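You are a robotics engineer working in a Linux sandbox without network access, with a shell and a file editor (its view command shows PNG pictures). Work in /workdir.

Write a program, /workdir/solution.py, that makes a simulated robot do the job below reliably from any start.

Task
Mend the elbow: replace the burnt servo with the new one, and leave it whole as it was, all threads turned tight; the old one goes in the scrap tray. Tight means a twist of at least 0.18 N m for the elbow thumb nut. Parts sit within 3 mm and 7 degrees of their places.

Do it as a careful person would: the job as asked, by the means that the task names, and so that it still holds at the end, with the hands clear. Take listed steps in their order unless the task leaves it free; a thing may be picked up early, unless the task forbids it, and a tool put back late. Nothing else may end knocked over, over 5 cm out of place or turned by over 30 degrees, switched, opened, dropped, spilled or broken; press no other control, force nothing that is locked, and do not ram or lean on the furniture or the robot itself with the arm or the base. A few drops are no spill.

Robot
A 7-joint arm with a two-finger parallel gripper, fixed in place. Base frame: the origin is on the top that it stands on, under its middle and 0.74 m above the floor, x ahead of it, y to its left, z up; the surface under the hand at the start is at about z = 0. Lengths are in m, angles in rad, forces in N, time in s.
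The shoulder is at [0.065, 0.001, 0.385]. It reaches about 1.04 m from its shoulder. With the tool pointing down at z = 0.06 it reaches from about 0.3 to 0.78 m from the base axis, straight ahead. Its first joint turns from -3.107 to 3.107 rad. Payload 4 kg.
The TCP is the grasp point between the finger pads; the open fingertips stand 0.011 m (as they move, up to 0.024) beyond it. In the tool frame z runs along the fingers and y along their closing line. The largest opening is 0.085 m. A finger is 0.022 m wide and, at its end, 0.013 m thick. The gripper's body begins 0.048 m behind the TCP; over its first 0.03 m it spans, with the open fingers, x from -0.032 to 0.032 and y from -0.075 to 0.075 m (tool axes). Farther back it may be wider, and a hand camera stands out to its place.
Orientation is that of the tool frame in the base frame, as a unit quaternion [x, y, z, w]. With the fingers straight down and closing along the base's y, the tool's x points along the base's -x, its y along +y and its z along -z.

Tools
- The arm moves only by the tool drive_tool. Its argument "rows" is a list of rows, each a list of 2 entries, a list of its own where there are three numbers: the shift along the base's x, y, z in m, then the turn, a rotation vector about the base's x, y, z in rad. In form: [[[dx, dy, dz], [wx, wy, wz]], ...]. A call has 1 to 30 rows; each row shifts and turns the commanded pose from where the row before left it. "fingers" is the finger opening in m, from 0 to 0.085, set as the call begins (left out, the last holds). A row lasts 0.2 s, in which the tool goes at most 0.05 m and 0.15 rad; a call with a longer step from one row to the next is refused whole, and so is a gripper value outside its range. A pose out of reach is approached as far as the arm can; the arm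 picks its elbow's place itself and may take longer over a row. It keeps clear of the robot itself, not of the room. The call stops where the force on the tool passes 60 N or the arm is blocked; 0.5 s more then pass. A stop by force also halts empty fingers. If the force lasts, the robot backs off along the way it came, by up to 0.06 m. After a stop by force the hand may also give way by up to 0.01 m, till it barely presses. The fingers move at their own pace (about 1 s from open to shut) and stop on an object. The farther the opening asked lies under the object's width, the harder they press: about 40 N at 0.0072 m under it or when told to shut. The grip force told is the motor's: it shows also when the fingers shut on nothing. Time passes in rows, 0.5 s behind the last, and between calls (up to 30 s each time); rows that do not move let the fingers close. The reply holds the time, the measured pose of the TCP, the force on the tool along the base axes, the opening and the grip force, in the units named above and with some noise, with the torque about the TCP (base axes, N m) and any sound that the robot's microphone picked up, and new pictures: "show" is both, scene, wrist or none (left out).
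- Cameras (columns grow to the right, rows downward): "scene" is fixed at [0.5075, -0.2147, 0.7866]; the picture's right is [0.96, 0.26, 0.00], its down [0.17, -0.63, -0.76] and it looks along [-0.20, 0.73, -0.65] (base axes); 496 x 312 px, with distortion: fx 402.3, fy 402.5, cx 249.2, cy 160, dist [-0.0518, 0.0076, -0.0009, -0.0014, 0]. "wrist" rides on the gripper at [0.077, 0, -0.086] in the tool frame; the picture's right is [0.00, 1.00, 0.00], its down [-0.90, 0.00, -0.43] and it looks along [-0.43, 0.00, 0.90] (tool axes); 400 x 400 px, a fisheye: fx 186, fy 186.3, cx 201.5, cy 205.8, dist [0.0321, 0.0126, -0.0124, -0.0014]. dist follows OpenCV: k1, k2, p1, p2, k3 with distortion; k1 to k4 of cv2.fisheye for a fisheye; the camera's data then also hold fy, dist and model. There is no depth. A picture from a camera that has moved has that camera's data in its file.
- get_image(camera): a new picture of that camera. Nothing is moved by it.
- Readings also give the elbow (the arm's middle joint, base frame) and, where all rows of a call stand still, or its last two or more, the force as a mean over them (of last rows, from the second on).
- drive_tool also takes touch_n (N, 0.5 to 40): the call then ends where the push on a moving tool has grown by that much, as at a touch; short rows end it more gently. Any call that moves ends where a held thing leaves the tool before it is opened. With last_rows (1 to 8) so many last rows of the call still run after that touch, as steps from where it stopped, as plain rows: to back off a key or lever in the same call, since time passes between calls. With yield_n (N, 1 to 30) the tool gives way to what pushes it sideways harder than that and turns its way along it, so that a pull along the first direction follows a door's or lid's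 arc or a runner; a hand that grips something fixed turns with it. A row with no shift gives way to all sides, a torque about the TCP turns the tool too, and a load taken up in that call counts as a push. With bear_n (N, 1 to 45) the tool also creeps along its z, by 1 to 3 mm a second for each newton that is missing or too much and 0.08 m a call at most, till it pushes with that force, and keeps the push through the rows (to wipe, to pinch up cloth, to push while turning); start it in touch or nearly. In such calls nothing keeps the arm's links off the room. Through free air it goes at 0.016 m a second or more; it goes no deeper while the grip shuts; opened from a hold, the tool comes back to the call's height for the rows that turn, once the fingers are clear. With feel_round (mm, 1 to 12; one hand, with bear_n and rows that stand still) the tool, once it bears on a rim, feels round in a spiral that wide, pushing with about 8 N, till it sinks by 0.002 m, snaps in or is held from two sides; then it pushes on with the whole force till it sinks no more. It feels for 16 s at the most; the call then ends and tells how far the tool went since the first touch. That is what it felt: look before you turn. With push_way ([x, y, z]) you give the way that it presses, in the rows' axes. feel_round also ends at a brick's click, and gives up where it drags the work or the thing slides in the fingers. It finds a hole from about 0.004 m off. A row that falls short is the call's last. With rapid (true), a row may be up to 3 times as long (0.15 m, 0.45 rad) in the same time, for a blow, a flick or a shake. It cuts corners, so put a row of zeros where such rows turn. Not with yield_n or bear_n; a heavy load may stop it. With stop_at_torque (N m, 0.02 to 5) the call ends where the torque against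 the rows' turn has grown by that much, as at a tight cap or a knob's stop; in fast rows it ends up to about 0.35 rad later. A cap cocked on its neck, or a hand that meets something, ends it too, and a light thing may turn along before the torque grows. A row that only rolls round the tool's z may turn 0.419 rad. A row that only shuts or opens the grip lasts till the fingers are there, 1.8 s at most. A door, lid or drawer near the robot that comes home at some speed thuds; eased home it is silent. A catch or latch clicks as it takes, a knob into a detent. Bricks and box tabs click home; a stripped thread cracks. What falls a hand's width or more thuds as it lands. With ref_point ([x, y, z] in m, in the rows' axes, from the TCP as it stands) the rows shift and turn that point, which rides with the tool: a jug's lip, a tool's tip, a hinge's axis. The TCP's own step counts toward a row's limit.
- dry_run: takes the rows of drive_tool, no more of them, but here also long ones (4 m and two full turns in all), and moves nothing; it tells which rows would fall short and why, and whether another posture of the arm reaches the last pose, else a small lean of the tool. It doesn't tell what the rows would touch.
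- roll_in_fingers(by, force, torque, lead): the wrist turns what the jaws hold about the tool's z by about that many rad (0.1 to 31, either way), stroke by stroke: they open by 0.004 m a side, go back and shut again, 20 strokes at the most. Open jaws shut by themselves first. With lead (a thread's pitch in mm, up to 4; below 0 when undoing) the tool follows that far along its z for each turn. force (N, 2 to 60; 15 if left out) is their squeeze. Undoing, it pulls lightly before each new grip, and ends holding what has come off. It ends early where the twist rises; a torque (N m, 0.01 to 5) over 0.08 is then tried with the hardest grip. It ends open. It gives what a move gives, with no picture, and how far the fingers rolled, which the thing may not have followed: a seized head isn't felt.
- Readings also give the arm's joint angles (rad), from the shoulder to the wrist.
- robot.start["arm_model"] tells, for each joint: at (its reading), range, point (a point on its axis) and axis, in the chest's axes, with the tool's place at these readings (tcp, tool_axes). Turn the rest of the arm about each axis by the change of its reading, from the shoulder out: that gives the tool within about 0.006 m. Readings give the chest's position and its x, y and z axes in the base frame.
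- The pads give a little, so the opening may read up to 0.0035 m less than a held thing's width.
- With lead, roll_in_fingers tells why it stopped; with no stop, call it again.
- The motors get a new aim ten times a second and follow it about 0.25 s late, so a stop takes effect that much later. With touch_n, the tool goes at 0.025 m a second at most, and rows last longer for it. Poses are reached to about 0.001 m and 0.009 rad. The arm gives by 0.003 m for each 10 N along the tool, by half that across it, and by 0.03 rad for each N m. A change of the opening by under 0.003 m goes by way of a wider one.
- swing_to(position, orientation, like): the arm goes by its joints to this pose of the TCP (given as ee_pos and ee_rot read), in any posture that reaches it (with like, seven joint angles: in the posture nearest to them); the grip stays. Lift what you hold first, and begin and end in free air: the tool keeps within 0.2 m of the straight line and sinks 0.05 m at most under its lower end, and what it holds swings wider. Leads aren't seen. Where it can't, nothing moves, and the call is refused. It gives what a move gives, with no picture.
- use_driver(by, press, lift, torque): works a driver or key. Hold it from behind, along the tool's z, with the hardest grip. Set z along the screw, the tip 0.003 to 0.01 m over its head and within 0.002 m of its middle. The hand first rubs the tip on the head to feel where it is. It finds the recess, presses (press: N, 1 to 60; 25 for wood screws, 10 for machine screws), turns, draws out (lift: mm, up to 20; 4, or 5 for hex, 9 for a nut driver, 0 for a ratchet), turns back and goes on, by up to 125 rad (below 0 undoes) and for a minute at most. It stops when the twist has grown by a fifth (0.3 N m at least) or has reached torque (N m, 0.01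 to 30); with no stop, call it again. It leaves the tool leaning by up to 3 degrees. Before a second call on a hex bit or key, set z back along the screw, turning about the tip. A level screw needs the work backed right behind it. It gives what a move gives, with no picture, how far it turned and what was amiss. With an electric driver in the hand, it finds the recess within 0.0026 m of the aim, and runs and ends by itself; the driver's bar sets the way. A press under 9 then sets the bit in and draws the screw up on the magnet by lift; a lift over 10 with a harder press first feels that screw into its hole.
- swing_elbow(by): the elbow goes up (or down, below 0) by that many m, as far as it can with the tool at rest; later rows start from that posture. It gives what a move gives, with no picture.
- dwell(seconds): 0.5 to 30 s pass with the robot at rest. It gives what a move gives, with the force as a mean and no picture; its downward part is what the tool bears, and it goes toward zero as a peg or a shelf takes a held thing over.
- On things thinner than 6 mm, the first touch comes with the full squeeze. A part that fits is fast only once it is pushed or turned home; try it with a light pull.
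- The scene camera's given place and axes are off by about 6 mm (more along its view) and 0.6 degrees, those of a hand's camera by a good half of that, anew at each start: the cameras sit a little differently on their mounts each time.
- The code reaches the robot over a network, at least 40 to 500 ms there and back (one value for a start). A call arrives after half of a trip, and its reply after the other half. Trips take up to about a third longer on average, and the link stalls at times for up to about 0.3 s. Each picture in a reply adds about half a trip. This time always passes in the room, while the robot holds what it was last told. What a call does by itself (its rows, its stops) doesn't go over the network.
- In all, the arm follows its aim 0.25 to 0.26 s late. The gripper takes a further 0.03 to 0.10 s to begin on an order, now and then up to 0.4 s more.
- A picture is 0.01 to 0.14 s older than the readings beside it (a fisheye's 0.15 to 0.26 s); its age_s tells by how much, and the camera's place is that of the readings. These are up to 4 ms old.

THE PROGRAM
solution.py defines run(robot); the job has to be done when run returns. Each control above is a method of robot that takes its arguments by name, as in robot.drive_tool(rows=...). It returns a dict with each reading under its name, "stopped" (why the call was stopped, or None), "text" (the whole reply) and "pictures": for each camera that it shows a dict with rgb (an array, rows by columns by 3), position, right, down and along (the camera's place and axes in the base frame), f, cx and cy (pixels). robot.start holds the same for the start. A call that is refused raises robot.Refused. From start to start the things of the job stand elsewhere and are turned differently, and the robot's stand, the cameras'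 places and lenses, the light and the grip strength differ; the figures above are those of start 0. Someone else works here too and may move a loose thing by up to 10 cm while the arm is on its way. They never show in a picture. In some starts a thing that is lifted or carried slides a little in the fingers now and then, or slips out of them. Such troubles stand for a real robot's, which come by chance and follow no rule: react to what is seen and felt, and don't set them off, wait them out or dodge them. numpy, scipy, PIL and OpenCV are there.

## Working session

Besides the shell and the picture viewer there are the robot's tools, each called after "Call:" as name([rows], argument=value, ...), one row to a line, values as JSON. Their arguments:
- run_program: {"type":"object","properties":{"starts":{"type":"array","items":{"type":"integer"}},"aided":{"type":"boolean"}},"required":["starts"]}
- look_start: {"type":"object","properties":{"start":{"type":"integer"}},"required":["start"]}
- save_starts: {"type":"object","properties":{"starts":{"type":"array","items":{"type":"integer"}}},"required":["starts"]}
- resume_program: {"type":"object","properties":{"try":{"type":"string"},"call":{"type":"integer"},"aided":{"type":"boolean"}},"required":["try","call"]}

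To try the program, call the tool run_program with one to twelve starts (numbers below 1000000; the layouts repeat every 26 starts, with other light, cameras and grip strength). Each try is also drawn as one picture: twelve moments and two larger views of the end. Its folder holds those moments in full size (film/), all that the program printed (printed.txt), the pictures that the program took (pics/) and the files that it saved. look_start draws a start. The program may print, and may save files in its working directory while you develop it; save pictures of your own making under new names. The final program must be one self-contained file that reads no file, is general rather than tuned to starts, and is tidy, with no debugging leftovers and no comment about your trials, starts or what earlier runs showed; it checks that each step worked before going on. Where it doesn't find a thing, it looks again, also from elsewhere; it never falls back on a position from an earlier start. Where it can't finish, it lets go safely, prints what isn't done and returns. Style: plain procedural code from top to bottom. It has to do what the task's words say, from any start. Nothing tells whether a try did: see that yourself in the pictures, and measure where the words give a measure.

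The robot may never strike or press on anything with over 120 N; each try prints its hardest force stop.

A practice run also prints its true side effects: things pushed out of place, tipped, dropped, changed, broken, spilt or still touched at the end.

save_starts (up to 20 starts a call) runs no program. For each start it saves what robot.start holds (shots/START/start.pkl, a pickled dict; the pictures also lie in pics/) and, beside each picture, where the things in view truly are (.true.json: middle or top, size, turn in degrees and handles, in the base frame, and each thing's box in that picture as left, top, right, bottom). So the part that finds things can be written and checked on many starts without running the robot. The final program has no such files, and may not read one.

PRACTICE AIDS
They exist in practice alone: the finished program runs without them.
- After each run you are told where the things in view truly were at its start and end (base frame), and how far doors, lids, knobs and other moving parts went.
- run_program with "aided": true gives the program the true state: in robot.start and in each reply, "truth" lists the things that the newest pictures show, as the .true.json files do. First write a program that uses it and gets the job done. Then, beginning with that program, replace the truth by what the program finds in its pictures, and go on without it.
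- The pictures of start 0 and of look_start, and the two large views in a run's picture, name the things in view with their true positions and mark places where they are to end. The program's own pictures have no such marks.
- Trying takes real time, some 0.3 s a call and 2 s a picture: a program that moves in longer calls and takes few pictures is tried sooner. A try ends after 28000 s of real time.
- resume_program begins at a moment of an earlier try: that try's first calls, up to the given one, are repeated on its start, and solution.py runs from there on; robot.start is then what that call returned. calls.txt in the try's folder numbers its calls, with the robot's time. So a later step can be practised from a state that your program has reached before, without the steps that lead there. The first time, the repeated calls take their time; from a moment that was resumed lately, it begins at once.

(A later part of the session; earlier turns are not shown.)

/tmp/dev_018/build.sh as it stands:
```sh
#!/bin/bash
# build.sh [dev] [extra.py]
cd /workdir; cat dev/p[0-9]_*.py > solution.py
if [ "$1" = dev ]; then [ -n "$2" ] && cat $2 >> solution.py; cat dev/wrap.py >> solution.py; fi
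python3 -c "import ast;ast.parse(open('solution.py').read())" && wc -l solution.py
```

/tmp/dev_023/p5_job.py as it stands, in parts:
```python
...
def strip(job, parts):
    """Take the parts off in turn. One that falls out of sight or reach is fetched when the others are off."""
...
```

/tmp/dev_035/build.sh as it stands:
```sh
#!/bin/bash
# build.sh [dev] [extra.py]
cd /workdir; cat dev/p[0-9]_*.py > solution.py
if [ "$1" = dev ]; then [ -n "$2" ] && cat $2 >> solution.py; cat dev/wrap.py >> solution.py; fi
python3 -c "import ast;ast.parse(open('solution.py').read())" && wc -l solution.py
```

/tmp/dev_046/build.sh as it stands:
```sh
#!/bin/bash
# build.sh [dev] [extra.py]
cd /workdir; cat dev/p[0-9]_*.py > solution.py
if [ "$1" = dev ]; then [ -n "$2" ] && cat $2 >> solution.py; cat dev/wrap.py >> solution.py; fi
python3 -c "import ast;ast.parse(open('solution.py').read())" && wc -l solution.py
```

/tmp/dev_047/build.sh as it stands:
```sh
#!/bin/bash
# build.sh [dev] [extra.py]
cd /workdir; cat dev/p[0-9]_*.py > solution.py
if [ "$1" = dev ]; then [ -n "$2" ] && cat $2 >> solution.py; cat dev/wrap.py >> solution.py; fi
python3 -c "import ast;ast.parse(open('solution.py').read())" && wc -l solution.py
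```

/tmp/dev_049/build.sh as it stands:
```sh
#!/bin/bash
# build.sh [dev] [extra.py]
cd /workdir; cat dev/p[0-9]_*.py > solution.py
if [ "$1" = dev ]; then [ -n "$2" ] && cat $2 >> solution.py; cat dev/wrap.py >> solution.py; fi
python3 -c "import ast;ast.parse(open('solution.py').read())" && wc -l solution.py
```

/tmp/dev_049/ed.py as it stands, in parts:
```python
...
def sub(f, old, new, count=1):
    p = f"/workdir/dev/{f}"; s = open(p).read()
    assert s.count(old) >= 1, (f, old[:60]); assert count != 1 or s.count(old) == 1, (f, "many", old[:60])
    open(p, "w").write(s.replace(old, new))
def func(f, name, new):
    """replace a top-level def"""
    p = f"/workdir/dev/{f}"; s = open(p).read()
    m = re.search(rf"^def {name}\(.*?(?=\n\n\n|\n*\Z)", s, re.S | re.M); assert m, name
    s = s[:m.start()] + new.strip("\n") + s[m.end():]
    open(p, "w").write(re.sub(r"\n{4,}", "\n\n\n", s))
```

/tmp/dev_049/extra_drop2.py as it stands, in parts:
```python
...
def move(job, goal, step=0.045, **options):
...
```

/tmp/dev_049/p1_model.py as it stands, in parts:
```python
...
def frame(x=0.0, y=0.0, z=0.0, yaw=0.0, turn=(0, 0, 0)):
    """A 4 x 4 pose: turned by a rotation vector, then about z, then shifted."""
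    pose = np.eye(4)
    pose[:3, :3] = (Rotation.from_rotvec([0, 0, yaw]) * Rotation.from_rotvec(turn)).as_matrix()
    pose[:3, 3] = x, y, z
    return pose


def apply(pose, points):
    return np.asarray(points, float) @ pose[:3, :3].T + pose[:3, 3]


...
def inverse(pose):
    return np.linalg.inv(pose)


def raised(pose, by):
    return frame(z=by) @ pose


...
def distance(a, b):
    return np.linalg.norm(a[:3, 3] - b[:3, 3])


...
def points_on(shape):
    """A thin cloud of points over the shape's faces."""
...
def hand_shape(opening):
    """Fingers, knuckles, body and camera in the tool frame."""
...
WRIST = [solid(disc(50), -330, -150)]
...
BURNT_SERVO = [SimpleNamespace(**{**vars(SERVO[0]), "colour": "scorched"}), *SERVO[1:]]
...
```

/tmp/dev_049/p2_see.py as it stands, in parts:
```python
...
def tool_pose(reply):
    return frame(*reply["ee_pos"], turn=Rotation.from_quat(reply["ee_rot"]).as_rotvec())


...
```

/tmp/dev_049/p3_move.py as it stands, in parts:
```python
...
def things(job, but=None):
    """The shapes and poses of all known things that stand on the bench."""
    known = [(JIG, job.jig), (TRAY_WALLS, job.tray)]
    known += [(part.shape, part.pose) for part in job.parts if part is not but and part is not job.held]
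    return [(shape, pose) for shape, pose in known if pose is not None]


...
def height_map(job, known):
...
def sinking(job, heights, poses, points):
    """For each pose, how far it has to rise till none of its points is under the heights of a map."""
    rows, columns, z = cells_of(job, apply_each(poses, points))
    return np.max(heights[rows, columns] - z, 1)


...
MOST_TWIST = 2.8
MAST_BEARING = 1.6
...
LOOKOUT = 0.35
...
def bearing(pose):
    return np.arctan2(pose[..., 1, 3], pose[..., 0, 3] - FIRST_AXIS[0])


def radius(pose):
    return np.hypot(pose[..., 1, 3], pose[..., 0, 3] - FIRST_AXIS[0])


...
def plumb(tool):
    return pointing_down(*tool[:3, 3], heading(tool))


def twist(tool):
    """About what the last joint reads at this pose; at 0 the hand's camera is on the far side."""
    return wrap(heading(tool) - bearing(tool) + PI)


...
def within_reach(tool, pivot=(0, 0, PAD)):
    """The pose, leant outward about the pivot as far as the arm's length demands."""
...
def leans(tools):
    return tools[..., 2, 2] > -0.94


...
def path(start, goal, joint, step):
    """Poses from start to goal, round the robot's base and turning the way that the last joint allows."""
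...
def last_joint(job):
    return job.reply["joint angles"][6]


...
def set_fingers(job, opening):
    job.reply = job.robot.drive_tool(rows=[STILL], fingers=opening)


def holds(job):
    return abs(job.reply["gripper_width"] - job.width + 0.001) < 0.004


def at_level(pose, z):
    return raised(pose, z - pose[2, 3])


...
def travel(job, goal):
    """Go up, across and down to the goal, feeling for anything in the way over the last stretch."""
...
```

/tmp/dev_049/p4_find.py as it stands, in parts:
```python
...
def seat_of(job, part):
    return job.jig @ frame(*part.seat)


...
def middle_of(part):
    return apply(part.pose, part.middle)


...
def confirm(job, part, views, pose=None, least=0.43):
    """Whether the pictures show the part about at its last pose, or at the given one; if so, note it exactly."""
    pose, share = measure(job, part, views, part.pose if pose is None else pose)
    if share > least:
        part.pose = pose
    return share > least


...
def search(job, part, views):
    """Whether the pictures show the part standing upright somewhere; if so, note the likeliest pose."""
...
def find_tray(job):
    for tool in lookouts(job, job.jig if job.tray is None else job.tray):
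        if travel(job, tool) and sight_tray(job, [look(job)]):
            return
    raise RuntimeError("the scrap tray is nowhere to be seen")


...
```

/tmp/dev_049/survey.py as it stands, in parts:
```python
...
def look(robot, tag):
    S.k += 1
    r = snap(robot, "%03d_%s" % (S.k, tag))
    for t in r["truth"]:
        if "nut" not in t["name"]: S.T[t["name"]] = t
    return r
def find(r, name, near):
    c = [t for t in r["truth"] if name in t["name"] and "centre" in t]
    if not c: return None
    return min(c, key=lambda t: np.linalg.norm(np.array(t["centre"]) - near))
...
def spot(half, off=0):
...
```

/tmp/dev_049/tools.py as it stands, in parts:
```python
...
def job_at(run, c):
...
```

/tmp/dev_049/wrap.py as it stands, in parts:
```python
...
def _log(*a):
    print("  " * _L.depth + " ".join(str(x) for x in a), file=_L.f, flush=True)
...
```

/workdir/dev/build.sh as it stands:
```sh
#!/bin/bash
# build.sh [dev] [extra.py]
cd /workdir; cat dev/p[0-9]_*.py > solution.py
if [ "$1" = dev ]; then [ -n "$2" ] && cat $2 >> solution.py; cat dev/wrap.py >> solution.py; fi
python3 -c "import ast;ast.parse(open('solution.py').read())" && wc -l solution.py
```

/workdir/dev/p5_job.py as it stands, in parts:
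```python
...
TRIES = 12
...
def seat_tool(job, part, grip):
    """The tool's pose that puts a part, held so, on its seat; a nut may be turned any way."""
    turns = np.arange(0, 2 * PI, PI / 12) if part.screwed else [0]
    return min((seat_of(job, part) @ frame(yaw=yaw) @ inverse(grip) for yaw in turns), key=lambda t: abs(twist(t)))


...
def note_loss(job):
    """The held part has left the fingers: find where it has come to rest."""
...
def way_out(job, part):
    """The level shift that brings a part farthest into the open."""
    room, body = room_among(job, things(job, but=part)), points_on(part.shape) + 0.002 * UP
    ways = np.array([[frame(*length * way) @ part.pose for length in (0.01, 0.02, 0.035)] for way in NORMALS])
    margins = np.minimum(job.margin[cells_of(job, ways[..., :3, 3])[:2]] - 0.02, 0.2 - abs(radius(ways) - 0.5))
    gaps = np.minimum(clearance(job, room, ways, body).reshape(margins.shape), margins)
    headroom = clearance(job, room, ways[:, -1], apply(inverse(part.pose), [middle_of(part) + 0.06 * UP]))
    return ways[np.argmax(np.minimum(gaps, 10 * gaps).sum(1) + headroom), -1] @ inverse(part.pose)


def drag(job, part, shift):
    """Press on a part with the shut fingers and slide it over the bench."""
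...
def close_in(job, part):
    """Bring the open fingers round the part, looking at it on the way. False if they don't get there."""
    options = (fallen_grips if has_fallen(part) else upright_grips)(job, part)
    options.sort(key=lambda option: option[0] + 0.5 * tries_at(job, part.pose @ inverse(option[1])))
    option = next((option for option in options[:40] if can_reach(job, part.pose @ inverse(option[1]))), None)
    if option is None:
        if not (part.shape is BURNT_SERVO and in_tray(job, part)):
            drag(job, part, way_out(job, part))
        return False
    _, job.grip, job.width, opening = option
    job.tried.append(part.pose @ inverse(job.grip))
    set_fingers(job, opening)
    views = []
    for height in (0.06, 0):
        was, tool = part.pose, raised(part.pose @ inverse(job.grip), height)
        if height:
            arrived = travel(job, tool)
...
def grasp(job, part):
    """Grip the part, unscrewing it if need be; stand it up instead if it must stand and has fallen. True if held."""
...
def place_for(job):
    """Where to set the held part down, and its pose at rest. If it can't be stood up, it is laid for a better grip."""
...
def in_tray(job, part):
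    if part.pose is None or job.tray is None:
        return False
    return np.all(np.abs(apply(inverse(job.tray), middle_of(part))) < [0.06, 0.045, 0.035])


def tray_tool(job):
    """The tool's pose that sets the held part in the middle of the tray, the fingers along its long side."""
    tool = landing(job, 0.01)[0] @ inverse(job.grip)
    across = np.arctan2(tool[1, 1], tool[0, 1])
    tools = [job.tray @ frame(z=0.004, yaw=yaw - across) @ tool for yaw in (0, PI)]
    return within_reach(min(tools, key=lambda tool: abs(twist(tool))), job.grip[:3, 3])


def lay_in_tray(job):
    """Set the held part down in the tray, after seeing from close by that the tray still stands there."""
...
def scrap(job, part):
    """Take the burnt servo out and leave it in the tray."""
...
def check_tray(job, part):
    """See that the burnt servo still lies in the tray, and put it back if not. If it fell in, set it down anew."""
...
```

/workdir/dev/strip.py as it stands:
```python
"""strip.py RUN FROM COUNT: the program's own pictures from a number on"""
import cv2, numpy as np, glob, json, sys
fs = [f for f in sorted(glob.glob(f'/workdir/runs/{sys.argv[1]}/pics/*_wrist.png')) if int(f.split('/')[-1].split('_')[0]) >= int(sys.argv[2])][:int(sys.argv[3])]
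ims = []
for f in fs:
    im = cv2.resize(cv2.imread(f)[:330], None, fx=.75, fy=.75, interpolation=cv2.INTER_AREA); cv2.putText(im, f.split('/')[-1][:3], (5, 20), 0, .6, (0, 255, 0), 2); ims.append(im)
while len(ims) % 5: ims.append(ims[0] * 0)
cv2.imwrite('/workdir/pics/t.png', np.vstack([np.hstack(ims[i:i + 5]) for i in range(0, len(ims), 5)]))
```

View /workdir/pics/t.png

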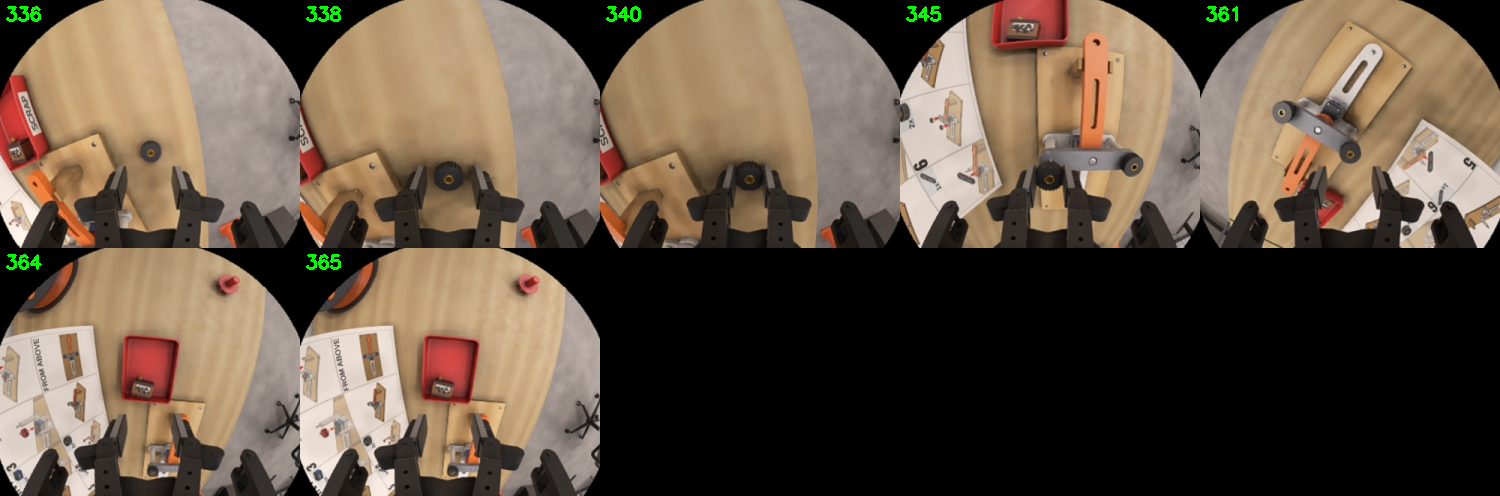

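```bash
cd /workdir; cat dev/slips.py; python3 dev/slips.py 'runs/0[345]*' 2>&1 | tail -70 | cut -c1-200
```

```text
"""slips.py GLOB: real slip-outs, where the hand was and where the part came to rest"""
import sys, re, glob, numpy as np
tot = sl = 0
for f in sorted(g for p in sys.argv[1:] for g in glob.glob(f"/workdir/runs/{p}/log.txt")):
    L = [l.strip() for l in open(f)]; tot += 1; slides = sum(l.startswith("< watch False") for l in L); sl += slides
    for i, l in enumerate(L):
        if l.startswith("> note_loss") and not any(x.startswith("DROP") for x in L[max(i - 6, 0):i]):
            calls = [x for x in L[max(i - 14, 0):i] if x.startswith("#") and " w" in x]
            m = re.search(r"\(([-\d.]+) ([-\d.]+) ([-\d.]+) y", calls[-1]); p = np.array(m.groups(), float)
            t = next((re.search(r"TRUE \(([-\d.]+) ([-\d.]+) ([-\d.]+) y.*tilt (\d+)", x) for x in L[i:i + 25] if "TRUE" in x and l[12:] in x), None)
            q = np.array(t.groups(), float) if t else None
            ws = [re.search(r" w([\d.-]+)", x).group(1) for x in calls[-3:]]
            print(f.split("/")[-2], calls[-1].split()[0], "%-11s" % l[12:], p.round(), ws, "->", q.round() if t else None, "%.0f mm" % np.linalg.norm(q[:2] - p[:2]) if t else "")
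print(tot, "runs", sl, "slides")
0 runs 0 slides
```

```bash
cd /workdir; cat dev/wrap.py; cat dev/all.py; cat dev/mkresume.py | head -30
```

```text
# ================================================================ dev wrapper
import pickle as _pk, time as _tm, traceback as _tb
np.set_printoptions(suppress=True, linewidth=250)
_L = SimpleNamespace(f=None, n=0, depth=0, job=None, truth={}, pics=0)
def _log(*a):
    print("  " * _L.depth + " ".join(str(x) for x in a), file=_L.f, flush=True)
def _rel(T):
    if T is None: return None
    if _L.job is not None and _L.job.jig is not None: T = inverse(_L.job.jig) @ T
    return "(%.1f %.1f %.1f y%.1f t%.1f)" % (*(T[:3, 3] * 1000), np.degrees(yaw_of(T)), np.degrees(np.arccos(min(1, abs(T[2, 2])))))
class _Proxy:
    def __init__(s, r): s.r, s.start, s.Refused = r, r.start, r.Refused
    def __getattr__(s, name):
        def call(**k):
            r = getattr(s.r, name)(**k); _L.n += 1
            if name == "dry_run":
                if "fall short" in r["text"]: _log("#%d dry" % _L.n, r["text"][:200].replace("\n", " "))
                return r
            skip = ("t:", "ee_", "contact_f", "wrist_t", "gripper_w", "grip_f", "joint a", "elbow:", "chest", "joints allow", "stopped", "stops so", "truth")
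            ex = " | ".join(l for l in r["text"].split("\n") if not l.startswith(skip))
            o = {a: (round(b, 4) if isinstance(b, float) else b) for a, b in k.items() if a != "rows"}
            _log("#%d t%.0f" % (_L.n, r["t"]), name[:5], len(k.get("rows", [])), o or "", _rel(tool_pose(r)), "F", r["contact_force"], "w%.1f" % (r["gripper_width"] * 1000), "q1 %.2f q7 %.2f el %.2f" % (r["joint angles"][0], r["joint angles"][6], r["elbow"][2]), "STOP " + r["stopped"][:70] if r["stopped"] else "", ex[:260] if "show" not in k else "")
            if r.get("pictures"):
                j = _L.job
                _pk.dump({**r, "_state": dict(mount=j.mount, jig=j.jig, tray=j.tray, held=j.held and j.held.name, grip=getattr(j, "grip", None), width=getattr(j, "width", None), poses={p.name: p.pose for p in j.parts})}, open("c%03d.pkl" % _L.n, "wb"))
                _L.truth = r.get("truth", [])
            return r
        return call
def _true(part):
    key = "nut" if part.screwed else part.name
    c = [t for t in _L.truth if key in t["name"] and "centre" in t]
    if not c: return ""
    off = {"horn": (0, 0, -.01), "forearm": (-.015, 0, -.012), "bridge": (0, 0, -.005), "nut": (0, 0, -.0075)}.get(key, (0, 0, -.022))
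    ref = part.pose if part.pose is not None and part is not _L.job.held else tool_pose(_L.job.reply)
    t = min(c, key=lambda t: np.linalg.norm(np.array(t["centre"]) - ref[:3, 3]))
    return "TRUE " + _rel(frame(*t["centre"], np.radians(t["yaw"])) @ frame(*off) if t["tilt"] < 4 else frame(*t["centre"])) + " tilt %d" % t["tilt"]
def _trace(name, enter=True):
    fn = globals()[name]
    def g(job, *a, **k):
        _L.job = job
        part = a[0] if a and hasattr(a[0], "name") else job.held
        if enter: _log(">", name, part.name if part else ""); _L.depth += 1
        t0 = _tm.process_time(); _L.shares = []; _L.results = []
        try: res = fn(job, *a, **k)
        except RuntimeError as e: _log("< RuntimeError", e); raise
        except Exception as e: _log(_tb.format_exc()[-900:]); raise
        finally: _L.depth -= enter
        if name in ("confirm", "search", "find"): _log("<", name, part.name, res, _rel(part.pose), _true(part), "shares", _L.shares)
        elif name in ("watch", "grasp") and hasattr(job, "grip"): _log("<", name, res, "grip", np.round(job.grip[:3, 3] * 1000, 1), np.round(np.degrees(job.grip[:2, 2]), 1), _rel(tool_pose(job.reply) @ job.grip), _true(part) if name == "watch" else "", "shares", _L.shares[:1], max(_L.shares[1:] or [0]))
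        elif name == "pose_from": _log("<", name, part.name, _rel(res), "tilt %.0f" % np.degrees(tilt(res)) if res is not None else "", _true(part), [np.round([r[1], np.degrees(tilt(r[0]))], 2).tolist() for r in sorted(_L.results, key=lambda r: -r[1])[:1]], "guess", np.round(a[2][:3], 4).tolist())
        elif name == "glimpse": _log("<", name, part.name, _rel(res))
        elif name == "free_spot": _log("<", name, part.name, _rel(res))
        elif name == "calibrate": _log("<", name, res, _L.shares, np.round(job.mount * 1000, 1), np.round(job.jig[:3, 3] * 1000, 1), np.round(np.degrees(yaw_of(job.jig)), 1))
        elif name == "sight_tray": _log("<", name, res, _rel(job.tray), _L.shares)
        elif name == "insert": _log("<", name, res, _rel(tool_pose(job.reply) @ job.grip))
        elif name == "survey": _pk.dump({k: v for k, v in vars(job).items() if k != "robot"}, open("survey.pkl", "wb"))
        return res
    globals()[name] = g
for _n in ("survey", "take_off", "scrap", "put_on", "grasp", "put_down", "insert", "find", "find_tray", "note_loss", "lay_in_tray", "check_tray", "drag", "look_round", "stand_back"): _trace(_n)
for _n in ("confirm", "search", "watch", "free_spot", "calibrate", "sight_tray", "pose_from", "glimpse"): _trace(_n, False)
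_lk = likelihood
def likelihood(job, *a):
    r = _lk(job, *a); _L.results.append(r); return r
_fit = fit
def fit(*a, **k):
    r = _fit(*a, **k); _L.shares = getattr(_L, "shares", []) + [round(float(r[1]), 2)]; return r
_run = run
def run(robot):
    _L.f = open("log.txt", "w")
    try: _run(_Proxy(robot))
    except Exception: _log(_tb.format_exc()); print(_tb.format_exc()[-700:])
    print("calls", _L.n, "cpu %.0f" % _tm.process_time())
import glob as _g
for _f in sorted(_g.glob('/workdir/dev/p[0-9]_*.py')) + ['/workdir/dev/tools.py']: exec(compile(open(_f).read(), _f, 'exec'))
"""mkresume.py RUN CALL body.py -> dev/extra.py : state of RUN at picture CALL, embedded, + body (defines run)"""
import sys, pickle, zlib, base64
import numpy as np
run, call, body = sys.argv[1], int(sys.argv[2]), sys.argv[3]
sv = pickle.load(open(f"/workdir/runs/{sys.argv[4] if len(sys.argv) > 4 else run}/survey.pkl", "rb"))
st = pickle.load(open(f"/workdir/runs/{run}/c{call:03d}.pkl", "rb"))["_state"]
st.update(margin=sv["margin"].astype(np.float16), unknown=sv["unknown"].astype(np.float16))
blob = base64.b64encode(zlib.compress(pickle.dumps(st))).decode()
open("/workdir/dev/extra.py", "w").write(f'''
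_BLOB = "{blob}"
def resumed(robot, n={call}):
    import pickle, zlib, base64
    st = pickle.loads(zlib.decompress(base64.b64decode(_BLOB)))
    job = SimpleNamespace(robot=robot, parts=new_parts(), mount=st["mount"], jig=st["jig"], tray=st["tray"], held=None, blocked=[], tried=[], grip=st["grip"],
                          margin=st["margin"].astype(float), unknown=st["unknown"].astype(float).round(3))
    for p in job.parts:
        p.pose = st["poses"][p.name]
        if p.name == st["held"]: job.held = p
    take_reply(job, robot.start)
    job.width = st.get("width") or robot.start["gripper_width"]
    _L.job, _L.n = job, n
    return job
''' + open(body).read())
```

```bash
cd /workdir; python3 dev/slips.py '02[5-9]*' '0[345]*' 2>&1 | tail -90 | cut -c1-200; cat dev/tools.py | head -60
```

```text
025_start156 #34 front nut   [-19. -34. 135.] ['27.8', '27.8', '39.3'] -> [-1. 50. 95.  0.] 87 mm
025_start156 #80 back nut    [ 26. -58. 135.] ['27.7', '27.7', '39.1'] -> [ -82. -106.    0.    0.] 119 mm
025_start156 #300 bridge      [-25.  76. 144.] ['26.3', '26.3', '37.9'] -> [-75.  75.  17.  11.] 50 mm
025_start156 #349 forearm     [ 17.  72. 139.] ['26.0', '26.0', '38.1'] -> [ 20. 125.   0.   0.] 53 mm
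025_start156 #379 horn        [-26.  47. 141.] ['28.0', '28.0', '40.2'] -> [-82. 119.   9. 147.] 91 mm
025_start156 #443 burnt servo [ -7.  20. 151.] ['44.8', '44.8', '57.1'] -> [ -8. -16.  48.  90.] 35 mm
025_start156 #549 new servo   [-28. -29. 146.] ['24.1', '24.1', '36.1'] -> [ 147. -788. -729.   90.] 779 mm
025_start158 #32 front nut   [ 43. -65. 134.] ['27.6', '27.6', '38.9'] -> [-0. 51. 94.  0.] 124 mm
025_start158 #62 back nut    [  0.  83. 135.] ['27.7', '27.7', '39.5'] -> [-25.  96.   0.   0.] 29 mm
025_start158 #91 bridge      [-10. -29. 149.] ['26.0', '26.0', '38.1'] -> [  7. -23.  35.  90.] 18 mm
025_start159 #31 front nut   [-36.  -8. 125.] ['27.7', '27.7', '39.6'] -> [ 0. 50. 94.  0.] 69 mm
025_start161 #32 front nut   [  3. -50. 145.] ['27.6', '27.6', '39.4'] -> [-0. 50. 94.  0.] 101 mm
025_start161 #66 back nut    [-47.  47. 128.] ['27.7', '27.7', '39.4'] -> [-31. 117.   8. 180.] 71 mm
025_start161 #106 bridge      [ 29.  -3. 153.] ['25.8', '25.8', '38.1'] -> [ 28. -31.  30.  30.] 28 mm
025_start162 #32 front nut   [ 21. -45. 142.] ['27.5', '27.5', '39.7'] -> [ 0. 49. 95.  0.] 96 mm
025_start162 #74 back nut    [  2. -33. 144.] ['27.6', '27.6', '39.6'] -> [ -0. -34.  95.   0.] 3 mm
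025_start162 #123 bridge      [-45. -29. 135.] ['26.0', '26.0', '37.9'] -> [-74. -47.  22. 169.] 34 mm
025_start162 #171 forearm     [ 80.  66. 125.] ['26.0', '26.0', '37.9'] -> None 
025_start162 #255 horn        [-1. 85. 96.] ['28.1', '28.1', '39.8'] -> None 
025_start162 #284 burnt servo [  7.   7. 130.] ['44.6', '44.6', '57.0'] -> None 
025_start162 #442 new servo   [-11.  22. 159.] ['45.3', '45.3', '56.6'] -> None 
025_start164 #31 front nut   [-43.  14. 133.] ['27.0', '27.0', '39.3'] -> [-113.   84.   10.   26.] 100 mm
025_start164 #88 back nut    [  4. -75. 139.] ['27.6', '27.6', '39.5'] -> [-120.  109.    0.    0.] 222 mm
025_start164 #205 bridge      [ 17.  15. 150.] ['26.1', '26.1', '37.8'] -> [56. 42. 30. 92.] 47 mm
026_start105 #231 forearm     [ 187. -112.  127.] ['25.7', '14.2', '0.1'] -> [194. -96.  -0.   0.] 17 mm
026_start105 #258 forearm     [193. -96. 122.] ['26.0', '0.5', '0.0'] -> [197. -97.  10. 140.] 4 mm
026_start105 #294 forearm     [ 185. -120.  201.] ['27.6', '0.0', '0.0'] -> [ 201. -145.   -0.    0.] 30 mm
026_start107 #134 burnt servo [240.   8. 137.] ['45.2', '45.2', '0.0'] -> [ 19.  88.  19. 100.] 234 mm
026_start129 #171 new servo   [-94.  18. 110.] ['45.0', '45.0', '0.2'] -> [-143.  107.   19.  164.] 102 mm
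028_start166 #281 burnt servo [347. 106. 117.] ['0.0', '0.0', '0.0'] -> None 
028_start172 #406 back nut    [  0.  50. 148.] ['26.6', '0.0', '0.0'] -> [ -1. -49.  94.   0.] 99 mm
029_start183 #54 back nut    [103. 111. 115.] ['27.8', '25.5', '0.0'] -> [105. 112.   1.   0.] 2 mm
029_start183 #421 back nut    [104. 114. 147.] ['27.3', '9.7', '0.0'] -> [102.  89.   1.   0.] 24 mm
029_start185 #262 new servo   [-36. -93. 108.] ['44.7', '44.3', '0.0'] -> [-35. -91.   0.   0.] 2 mm
029_start188 #196 horn        [ 225. -124.   30.] ['29.2', '29.2', '0.4'] -> [ 196. -122.    0.    0.] 29 mm
029_start188 #224 burnt servo [282. 102. 116.] ['45.2', '37.6', '37.6'] -> [259. 112.   4.   0.] 25 mm
029_start189 #184 burnt servo [278.  56. 101.] ['36.7', '36.7', '36.7'] -> [246.  61.  16.  90.] 32 mm
033_start193 #171 new servo   [181. 200. 162.] ['44.9', '44.9', '0.1'] -> [ 36. 126.  12.  90.] 163 mm
033_start193 #200 new servo   [ 35. 123. 199.] ['44.0', '44.0', '0.0'] -> [-40. 150.  -0.   0.] 80 mm
033_start196 #198 forearm     [ 49.   0. 125.] ['26.0', '4.2', '0.0'] -> [71.  5. 87. 11.] 23 mm
033_start198 #96 forearm     [  58. -141.  144.] ['25.7', '2.8', '0.0'] -> [  56. -103.   -0.    0.] 38 mm
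033_start198 #143 burnt servo [ 89.  18. 140.] ['45.4', '45.4', '0.0'] -> [ 51. -50.  24.  90.] 78 mm
033_start201 #73 bridge      [ 60. 159.  82.] ['25.9', '25.9', '0.2'] -> [117. 212.   5. 180.] 79 mm
033_start202 #152 new servo   [-13.   0.  95.] ['33.9', '5.7', '0.0'] -> [-82.   4.  22.   0.] 69 mm
035_start205 #114 horn        [151. 142. 109.] ['27.8', '27.8', '0.0'] -> [-51. 212.  14.  82.] 214 mm
035_start208 #32 front nut   [ -74. -120.  149.] ['27.8', '0.0', '0.0'] -> [ -64. -112.    1.    0.] 12 mm
035_start213 #218 forearm     [  60. -138.  147.] ['26.3', '0.0', '0.0'] -> [  43. -168.   -0.    0.] 34 mm
043_start1091 #95 forearm     [ 225. -140.   88.] ['25.9', '24.9', '0.1'] -> [ 218. -140.   -0.    0.] 8 mm
046_start218 #133 burnt servo [ -9.   1. 138.] ['45.5', '33.7', '0.0'] -> [ 13. -12.  48.  90.] 25 mm
046_start218 #249 forearm     [229.  17.  41.] ['25.9', '0.2', '0.2'] -> [226.  19.  -0.   0.] 3 mm
046_start219 #73 bridge      [ -6.  -1. 132.] ['26.1', '26.1', '0.1'] -> [-1. -1. 84.  0.] 5 mm
046_start219 #196 new servo   [208.  84. 143.] ['44.9', '44.9', '0.0'] -> [127.  96.  12.  90.] 82 mm
046_start224 #155 new servo   [-15.   2.  96.] ['45.1', '45.1', '3.2'] -> [-7.  1. 50. 18.] 9 mm
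047_start230 #73 bridge      [ 56.   0. 147.] ['26.8', '26.9', '0.0'] -> [  6.  -2. 100.  10.] 50 mm
047_start232 #156 new servo   [ -9.   2. 109.] ['44.7', '32.9', '0.1'] -> [-24. -35.  37. 113.] 40 mm
047_start232 #503 new servo   [ -7.  -1. 104.] ['44.7', '44.7', '9.5'] -> [-11.   8.  46.  50.] 9 mm
047_start234 #72 bridge      [  0.  -0. 130.] ['26.3', '26.3', '0.0'] -> [-1. -1. 84.  0.] 1 mm
047_start235 #54 back nut    [100.  97. 145.] ['27.8', '0.1', '0.1'] -> [115. 106.  14.  90.] 18 mm
047_start235 #300 horn        [  1.   1. 145.] ['27.7', '0.0', '0.0'] -> [-35. 134.   0.   0.] 138 mm
047_start235 #412 forearm     [  62. -143.  149.] ['26.2', '0.1', '0.1'] -> [  47. -123.   -0.    0.] 25 mm
048_start227 #74 bridge      [ 61. 147.  55.] ['26.0', '26.0', '0.0'] -> [ 61. 148.  -0.   0.] 0 mm
048_start227 #257 new servo   [-2. -2. 84.] ['44.6', '20.5', '5.8'] -> [  61. -106.   12.   90.] 121 mm
048_start232 #190 new servo   [-10.   2. 124.] ['64.7', '0.2', '0.2'] -> [-26. 132.  12.  90.] 131 mm
050_start302 #93 forearm     [ 180. -121.  124.] ['26.1', '0.0', '0.0'] -> [ 156. -103.   -0.    0.] 30 mm
050_start303 #132 burnt servo [ 80.  31. 140.] ['45.0', '45.0', '0.0'] -> [69. 45. 24. 90.] 18 mm
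050_start303 #159 burnt servo [ 69.  45. 110.] ['44.8', '44.8', '0.0'] -> [69. 45. 24. 90.] 0 mm
050_start310 #76 bridge      [224. -66.  49.] ['26.1', '26.1', '0.0'] -> [223. -71.   0.   0.] 5 mm
050_start310 #103 forearm     [-226. -145.  147.] ['25.8', '25.8', '0.1'] -> [ -81. -119.   10.  140.] 148 mm
107 runs 40 slides
import pickle, glob, json, os, sys, time
np.set_printoptions(suppress=True, linewidth=200)
def load(f): return pickle.load(open(f, "rb"))
def sheet(ims, cols, out="pics/t.png"):
    ims = list(ims)
    while len(ims) % cols: ims.append(ims[0] * 0)
    cv2.imwrite(out, np.vstack([np.hstack(ims[i:i + cols]) for i in range(0, len(ims), cols)])[..., ::-1].astype(np.uint8))
def overlay(view, things, centre, half=45, size=400, others=(), mount=None, draw=True):
    k = size / (2 * half)
    c = project(view, np.array(centre, float), mount)
    M = np.array([[k, 0, -(c[0] - half) * k], [0, k, -(c[1] - half) * k]])
    im = cv2.warpAffine(view.lens["rgb"], M, (size, size), flags=cv2.INTER_CUBIC)
    for shape, pose in things if draw else []:
        P = apply(pose, edges_of(shape)[0])
        P = P[~hidden(P, camera_pose(view, mount)[:3, 3], [*things, *others])]
        for u in project(view, P, mount):
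            u = (u - c + half) * k
            cv2.circle(im, (int(u[0] * 16), int(u[1] * 16)), 14, (0, 255, 0), -1, cv2.LINE_AA, 4)
    return im
def ortho(view, T, z, xr, yr, res, grid=0.005):
    X, Y = np.meshgrid(np.arange(xr[0], xr[1], res), np.arange(yr[1], yr[0], -res))
    uv = project(view, apply(T, np.stack([X, Y, X * 0 + z], -1))).astype(np.float32)
    im = cv2.remap(view.lens["rgb"], uv[..., 0], uv[..., 1], cv2.INTER_CUBIC)
    if grid:
        for x in np.arange(np.ceil(xr[0] / grid) * grid, xr[1], grid):
            for y in np.arange(np.ceil(yr[0] / grid) * grid, yr[1], grid):
                big = abs(x / grid / 4 - round(x / grid / 4)) < 1e-6 and abs(y / grid / 4 - round(y / grid / 4)) < 1e-6
                cv2.circle(im, (int(round((x - xr[0]) / res)), int(round((yr[1] - y) / res))), 2 if big else 1, (0, 0, 255) if big else (0, 200, 0), -1)
    return im

def tpose(t, name=None):
    """truth -> pose of my part frame"""
    n = t["name"]; yaw = np.radians(t["yaw"])
    if "top" in t: return frame(*t["top"][:2], 0, yaw)
    T = frame(*t["centre"], yaw)
    off = {"horn": (0, 0, -.01), "servo": (0, 0, -.022), "forearm": (-.015, 0, -.012), "bridge": (0, 0, -.005), "nut": (0, 0, -.0075), "leaflet": (0,0,0), "flange": (0,0,0)}
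    for k, o in off.items():
        if k in n: return T @ frame(*o)
    return T
SH = {"horn": HORN, "servo": SERVO, "forearm": FOREARM, "bridge": BRIDGE, "nut": NUT, "scrap": TRAY}
def shape_of(n):
    for k, v in SH.items():
        if k in n: return v
def classes(v):
    C={'wood':(90,70,30),'white':(255,255,255),'grey':(120,160,120),'dark':(120,0,160),'orange':(255,150,0),'red':(255,0,0)}
    im=np.zeros(v.rgb.shape)
    for k,c in C.items():
        a=v.colours[k][...,None]*(0.5 if k=='grey' else 1); im=im*(1-a)+a*np.array(c)
    return (im*v.clear[...,None]).astype(np.uint8)
ELB = JIG + shifted(SERVO,-.011,0,.022)+shifted(HORN,0,0,.059)+shifted(FOREARM,.05,0,.071)+shifted(BRIDGE,0,0,.084)+shifted(NUT,0,.05,.094)+shifted(NUT,0,-.05,.094)
def err(T, G, sym=2*PI):
    d=(inverse(G)@T); return np.round(np.r_[d[:3,3]*1000, np.degrees((yaw_of(d)+sym/2)%sym-sym/2)],1)
def tru(r,name):
    return [t for t in r if name in t['name']]
def job_at(run, c):
    job = SimpleNamespace(**load(f"runs/{run}/survey.pkl")); r = load(f"runs/{run}/c{c:03d}.pkl"); st = r["_state"]
    job.mount, job.jig, job.tray, job.grip, job.width, job.held = st["mount"], st["jig"], st["tray"], st["grip"], st["width"], None
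    job.parts, job.blocked, job.tried = new_parts(), [], []
    for p in job.parts:
        p.pose = st["poses"][p.name]
```

```bash
cd /workdir; ls runs/049_start302/pics/*_wrist.png | sed 's/.*\///; s/_wrist.png//' | tr '\n' ' '; python3 dev/strip.py 049_start302 55 15
```

```text
000 002 005 007 010 013 015 018 025 027 036 043 047 053 055 063 070 074 080 082 084 094 098 100 103 110 112 120 125 129 131 134 141 143 158 162 164 166 172 174 176 183 187 193 195 197 204 208 215 217 219 227 230 232 235 241 243 245 250 256 262 264 266 272 279 288 290 292 297 304 309 314 316 318 323 330 337 339 342 347 354 360 362 364 369 377 383 385 387 392 408 414 417 419 424 440 443 444 
```

View /workdir/pics/t.png

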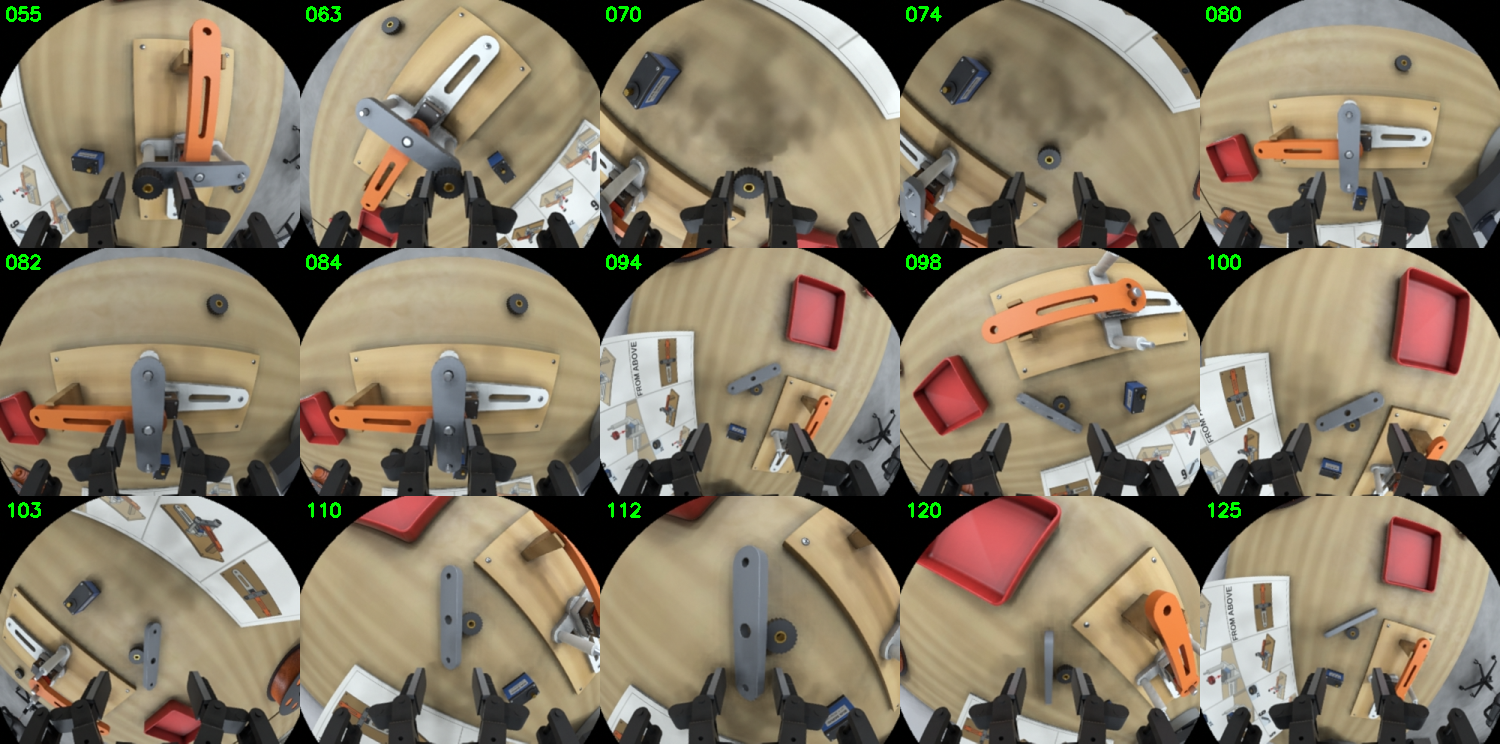

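```bash
cd /workdir; cat > /tmp/e1.py <<'EOF'
exec(open('/workdir/dev/ed.py').read())
func('p3_move.py', 'route', '''def between_studs(job, goal):
    """The stops of the ways on which the held part leaves or reaches the middle of the jig lengthwise."""
    ends = [(at_level(end, 0), order) for end, order in ((job.aim, 1), (goal, -1))]
    for (end, order), x, y in product(ends, (-0.08, 0.07), (0, -0.1, 0.1)):
        stops = np.array([frame(*job.jig[:3, :3] @ shift) @ end for shift in ([x, 0, 0], [x, y, 0])])
        easy = (abs(radius(stops) - 0.51) < 0.19) & (bearing(stops) < MAST_BEARING) & (abs(twist(stops)) < MOST_TWIST)
        if distance(end, job.jig) < 0.03 and easy.all():
            yield stops[:2 if y else 1][::order]


def route(job, goal):
    """The corners of the lowest way to over the goal that passes over all things. The hand leans only on the spot."""
    points = points_on(hand_shape(job.reply["gripper_width"]) + WRIST)
    if job.held:
        points = np.vstack([points, apply(job.grip, points_on(job.held.shape))])
    heights = cv2.dilate(height_map(job, things(job)), cv2.getStructuringElement(cv2.MORPH_ELLIPSE, (11, 11)))
    upright, routes = [plumb(pose) for pose in (job.aim, goal) if leans(pose)], []
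    for stops in [upright, *(between_studs(job, goal) if job.held and not upright else [])]:
        corners, length = [], 0
        for start, end in zip([job.aim, *stops], [*stops, goal]):
            z = max(min(start[2, 3], LOOKOUT), end[2, 3])
            for _ in range(2):
                way = path(*[within_reach(at_level(pose, z)) for pose in (start, end)], last_joint(job), 0.015)
                z += max(sinking(job, heights, np.array(way), points).max() + 0.018, 0)
            corners += [at_level(pose, max(min(z, LOOKOUT), end[2, 3])) for pose in (start, end)]
            length += distance(*corners[-2:])
        routes.append((max(corner[2, 3] for corner in corners) + 0.15 * length + 0.002 * len(stops), corners))
    return min(routes, key=lambda option: option[0])[1]
''')
sub('p5_job.py', '''    """The level shift that brings a part farthest into the open."""
''', '''    """The level shift that brings a part farthest into the open; the scrap stays in its tray."""
    if part.shape is BURNT_SERVO and in_tray(job, part):
        return frame(*(job.tray[:2, 3] - middle_of(part)[:2]))
''')
sub('p5_job.py', '''        if not (part.shape is BURNT_SERVO and in_tray(job, part)):
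            drag(job, part, way_out(job, part))
''', '''        drag(job, part, way_out(job, part))
''')
EOF
cat dev/ed.py; python3 /tmp/e1.py; dev/build.sh
```

```text
import re
def sub(f, old, new, count=1):
    p = f"/workdir/dev/{f}"; s = open(p).read()
    assert s.count(old) >= 1, (f, old[:60]); assert count != 1 or s.count(old) == 1, (f, "many", old[:60])
    open(p, "w").write(s.replace(old, new))
def func(f, name, new):
    """replace a top-level def"""
    p = f"/workdir/dev/{f}"; s = open(p).read()
    m = re.search(rf"^def {name}\(.*?(?=\n\n\n|\n*\Z)", s, re.S | re.M); assert m, name
    s = s[:m.start()] + new.strip("\n") + s[m.end():]
    open(p, "w").write(re.sub(r"\n{4,}", "\n\n\n", s))
1755 solution.py
```

```bash
cd /workdir; cat > /tmp/e2.py <<'EOF'
exec(open('/workdir/dev/ed.py').read())
func('p5_job.py', 'check_tray', '''def check_tray(job, part):
    """See that the burnt servo still lies in the tray, and put it back if not. If it fell in, set it down anew."""
    for _ in range(TRIES // 2):
        find_tray(job)
        if part.pose is None or not confirm(job, part, [look(job)]):
            find(job, part)
        if part.placed and in_tray(job, part):
            return
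        if grasp(job, part):
            lay_in_tray(job)
    scrap(job, part)
''')
EOF
python3 /tmp/e2.py; dev/build.sh; sed -n 60,80p dev/tools.py
cat > /tmp/rt.py <<'EOF'
exec(open('/workdir/dev/all.py').read())
import re
for run in sorted(glob.glob('runs/04[67]*'))[::2]:
    run = run.split('/')[1]; L = open(f'runs/{run}/log.txt').read().split('\n'); out = []
    for i, l in enumerate(L):
        if l.strip().startswith('< grasp True'):
            c = int(re.search(r'#(\d+)', L[i-1]).group(1))
            try: job = job_at(run, c)
            except Exception as e: continue
            if not job.held or job.held.screwed: continue
            part = job.held; job.aim = tool_pose(job.reply)
            seated = distance(job.aim @ job.grip, seat_of(job, part)) < 0.02
            if part.shape is BURNT_SERVO: goal = raised(tray_tool(job), 0.07)
            elif seated: goal = raised(place_for(job)[0] @ inverse(job.grip), 0.025)
            else: goal = raised(seat_tool(job, part, job.grip), part.lead + 0.012)
            t = time.time(); cs = route(job, goal); t = time.time() - t
            bs = between_studs; between_studs = lambda *a: []; c0 = route(job, goal); between_studs = bs
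            out.append('%s%s %d>%d(%d,%.1fs)' % (part.name[:5], '-' if seated else '+', 1000*max(c[2,3] for c in c0), 1000*max(c[2,3] for c in cs), len(cs)//2, t))
    print(run, *out, flush=True)
EOF
python3 /tmp/rt.py
```

```text
1757 solution.py
        p.pose = st["poses"][p.name]
        if p.name == st["held"]: job.held = p
    job.reply, job.aim = r, tool_pose(r)
    return job, r, view_of(r, "wrist", job.mount, holding=job.held is not None)Traceback (most recent call last):
  File "/tmp/rt.py", line 10, in <module>
    if not job.held or job.held.screwed: continue
           ^^^^^^^^
AttributeError: 'tuple' object has no attribute 'held'
```

```bash
cd /workdir; sed -i 's/try: job = job_at(run, c)/try: job = job_at(run, c)[0]; job.robot = SimpleNamespace(dry_run=lambda rows: {"text": ""})/' /tmp/rt.py; python3 /tmp/rt.py
```

```text
046_start1001 bridg- 146>146(1,0.1s) forea- 121>121(1,0.0s) horn- 145>121(2,0.1s) burnt- 163>119(3,0.1s) new s+ 123>94(2,0.1s) horn+ 147>121(2,0.1s) forea+ 124>124(1,0.0s) bridg+ 147>147(1,0.1s)
046_start207 bridg- 146>146(1,0.1s) forea- 122>122(1,0.0s) horn- 144>113(2,0.1s) burnt- 140>140(1,0.1s) new s+ 111>93(2,0.1s) horn+ 146>113(2,0.1s) forea+ 122>122(1,0.0s) bridg+ 148>148(1,0.1s)
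046_start217 bridg- 148>148(1,0.1s) forea- 122>122(1,0.0s) horn- 123>123(1,0.1s) burnt- 138>119(3,0.1s) new s+ 94>94(1,0.1s) horn+ 123>123(1,0.1s) forea+ 121>121(1,0.0s) bridg+ 146>146(1,0.1s)
046_start219 bridg- 145>145(1,0.1s) bridg- 192>146(2,0.1s) forea- 122>122(1,0.0s) horn- 121>121(1,0.1s) burnt- 140>140(1,0.1s) new s+ 161>117(2,0.1s) new s+ 142>138(2,0.1s) new s+ 162>119(2,0.1s) horn+ 122>122(1,0.1s) forea+ 123>123(1,0.0s) forea+ 145>145(1,0.0s) forea+ 145>145(1,0.0s) forea+ 126>126(1,0.0s) bridg+ 193>146(2,0.1s)
046_start221 bridg- 146>146(1,0.1s) forea- 121>121(1,0.0s) horn- 145>121(2,0.1s) burnt- 162>120(3,0.1s) new s+ 123>95(2,0.1s) horn+ 145>121(2,0.1s) forea+ 122>122(1,0.0s) bridg+ 147>147(1,0.1s)
046_start223 bridg- 149>149(1,0.1s) forea- 145>145(1,0.0s) horn- 144>121(2,0.1s) burnt- 140>119(3,0.1s) new s+ 123>94(2,0.1s) horn+ 147>121(2,0.1s) forea+ 146>146(1,0.0s) bridg+ 146>146(1,0.1s)
047_start225 bridg- 148>148(1,0.1s) forea- 126>126(1,0.0s) horn- 144>110(2,0.1s) burnt- 141>141(1,0.1s) new s+ 94>94(1,0.1s) horn+ 144>109(2,0.1s) forea+ 125>125(1,0.0s) bridg+ 145>145(1,0.1s)
047_start227 bridg- 147>147(1,0.1s) forea- 125>125(1,0.0s) horn- 146>121(2,0.1s) burnt- 137>137(1,0.1s) new s+ 111>94(2,0.1s) horn+ 145>121(2,0.1s) forea+ 123>123(1,0.0s) bridg+ 145>145(1,0.1s)
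047_start229 bridg- 146>146(1,0.1s) forea- 122>122(1,0.0s) horn- 144>121(2,0.1s) burnt- 138>119(3,0.1s) new s+ 118>118(1,0.1s) horn+ 146>121(2,0.1s) forea+ 126>126(1,0.0s) bridg+ 147>147(1,0.1s)
047_start231 bridg- 146>146(1,0.1s) forea- 123>123(1,0.0s) horn- 144>125(2,0.1s) burnt- 138>119(3,0.1s) new s+ 111>111(1,0.1s) horn+ 145>125(2,0.1s) forea+ 122>122(1,0.0s) bridg+ 146>146(1,0.1s)
047_start234 bridg- 147>147(1,0.1s) bridg- 145>145(1,0.2s) forea- 147>147(1,0.1s) horn- 144>107(2,0.1s) burnt- 140>140(1,0.1s) new s+ 133>133(1,0.0s) new s+ 98>98(1,0.1s) horn+ 145>107(2,0.1s) forea+ 143>143(1,0.0s) bridg+ 147>147(1,0.1s)
047_start236 bridg- 192>192(1,0.2s) forea- 168>168(1,0.0s) horn- 144>113(2,0.1s) burnt- 139>139(1,0.2s) new s+ 111>93(2,0.1s) horn+ 145>108(2,0.1s) forea+ 167>167(1,0.0s) bridg+ 147>147(1,0.1s)
```

```bash
cd /workdir; cat > dev/extra_tray.py <<'EOF'
# practice only: let the burnt servo fall into a corner of the tray once, to exercise the recovery
_lay, _T = lay_in_tray, []
def lay_in_tray(job):
    if _T: return _lay(job)
    _T.append(1); rng = np.random.default_rng(int(abs(job.jig[0, 3]) * 1e8))
    shift = job.tray[:3, :3] @ (rng.choice([-1, 1], 3) * [0.036, 0.022, 0])
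    tool = frame(*shift) @ raised(tray_tool(job), 0.065)
    travel(job, tool)
    if holds(job):
        move(job, job.aim @ frame(z=0.02, turn=(0, rng.choice([-0.6, 0.6]), 0)) @ frame(z=-0.02))
        _log("DROP burnt"); set_fingers(job, job.width + 0.02); set_fingers(job, 0)
        move(job, plumb(job.aim))
    note_loss(job)
EOF
dev/build.sh dev dev/extra_tray.py
```

```text
1844 solution.py
```

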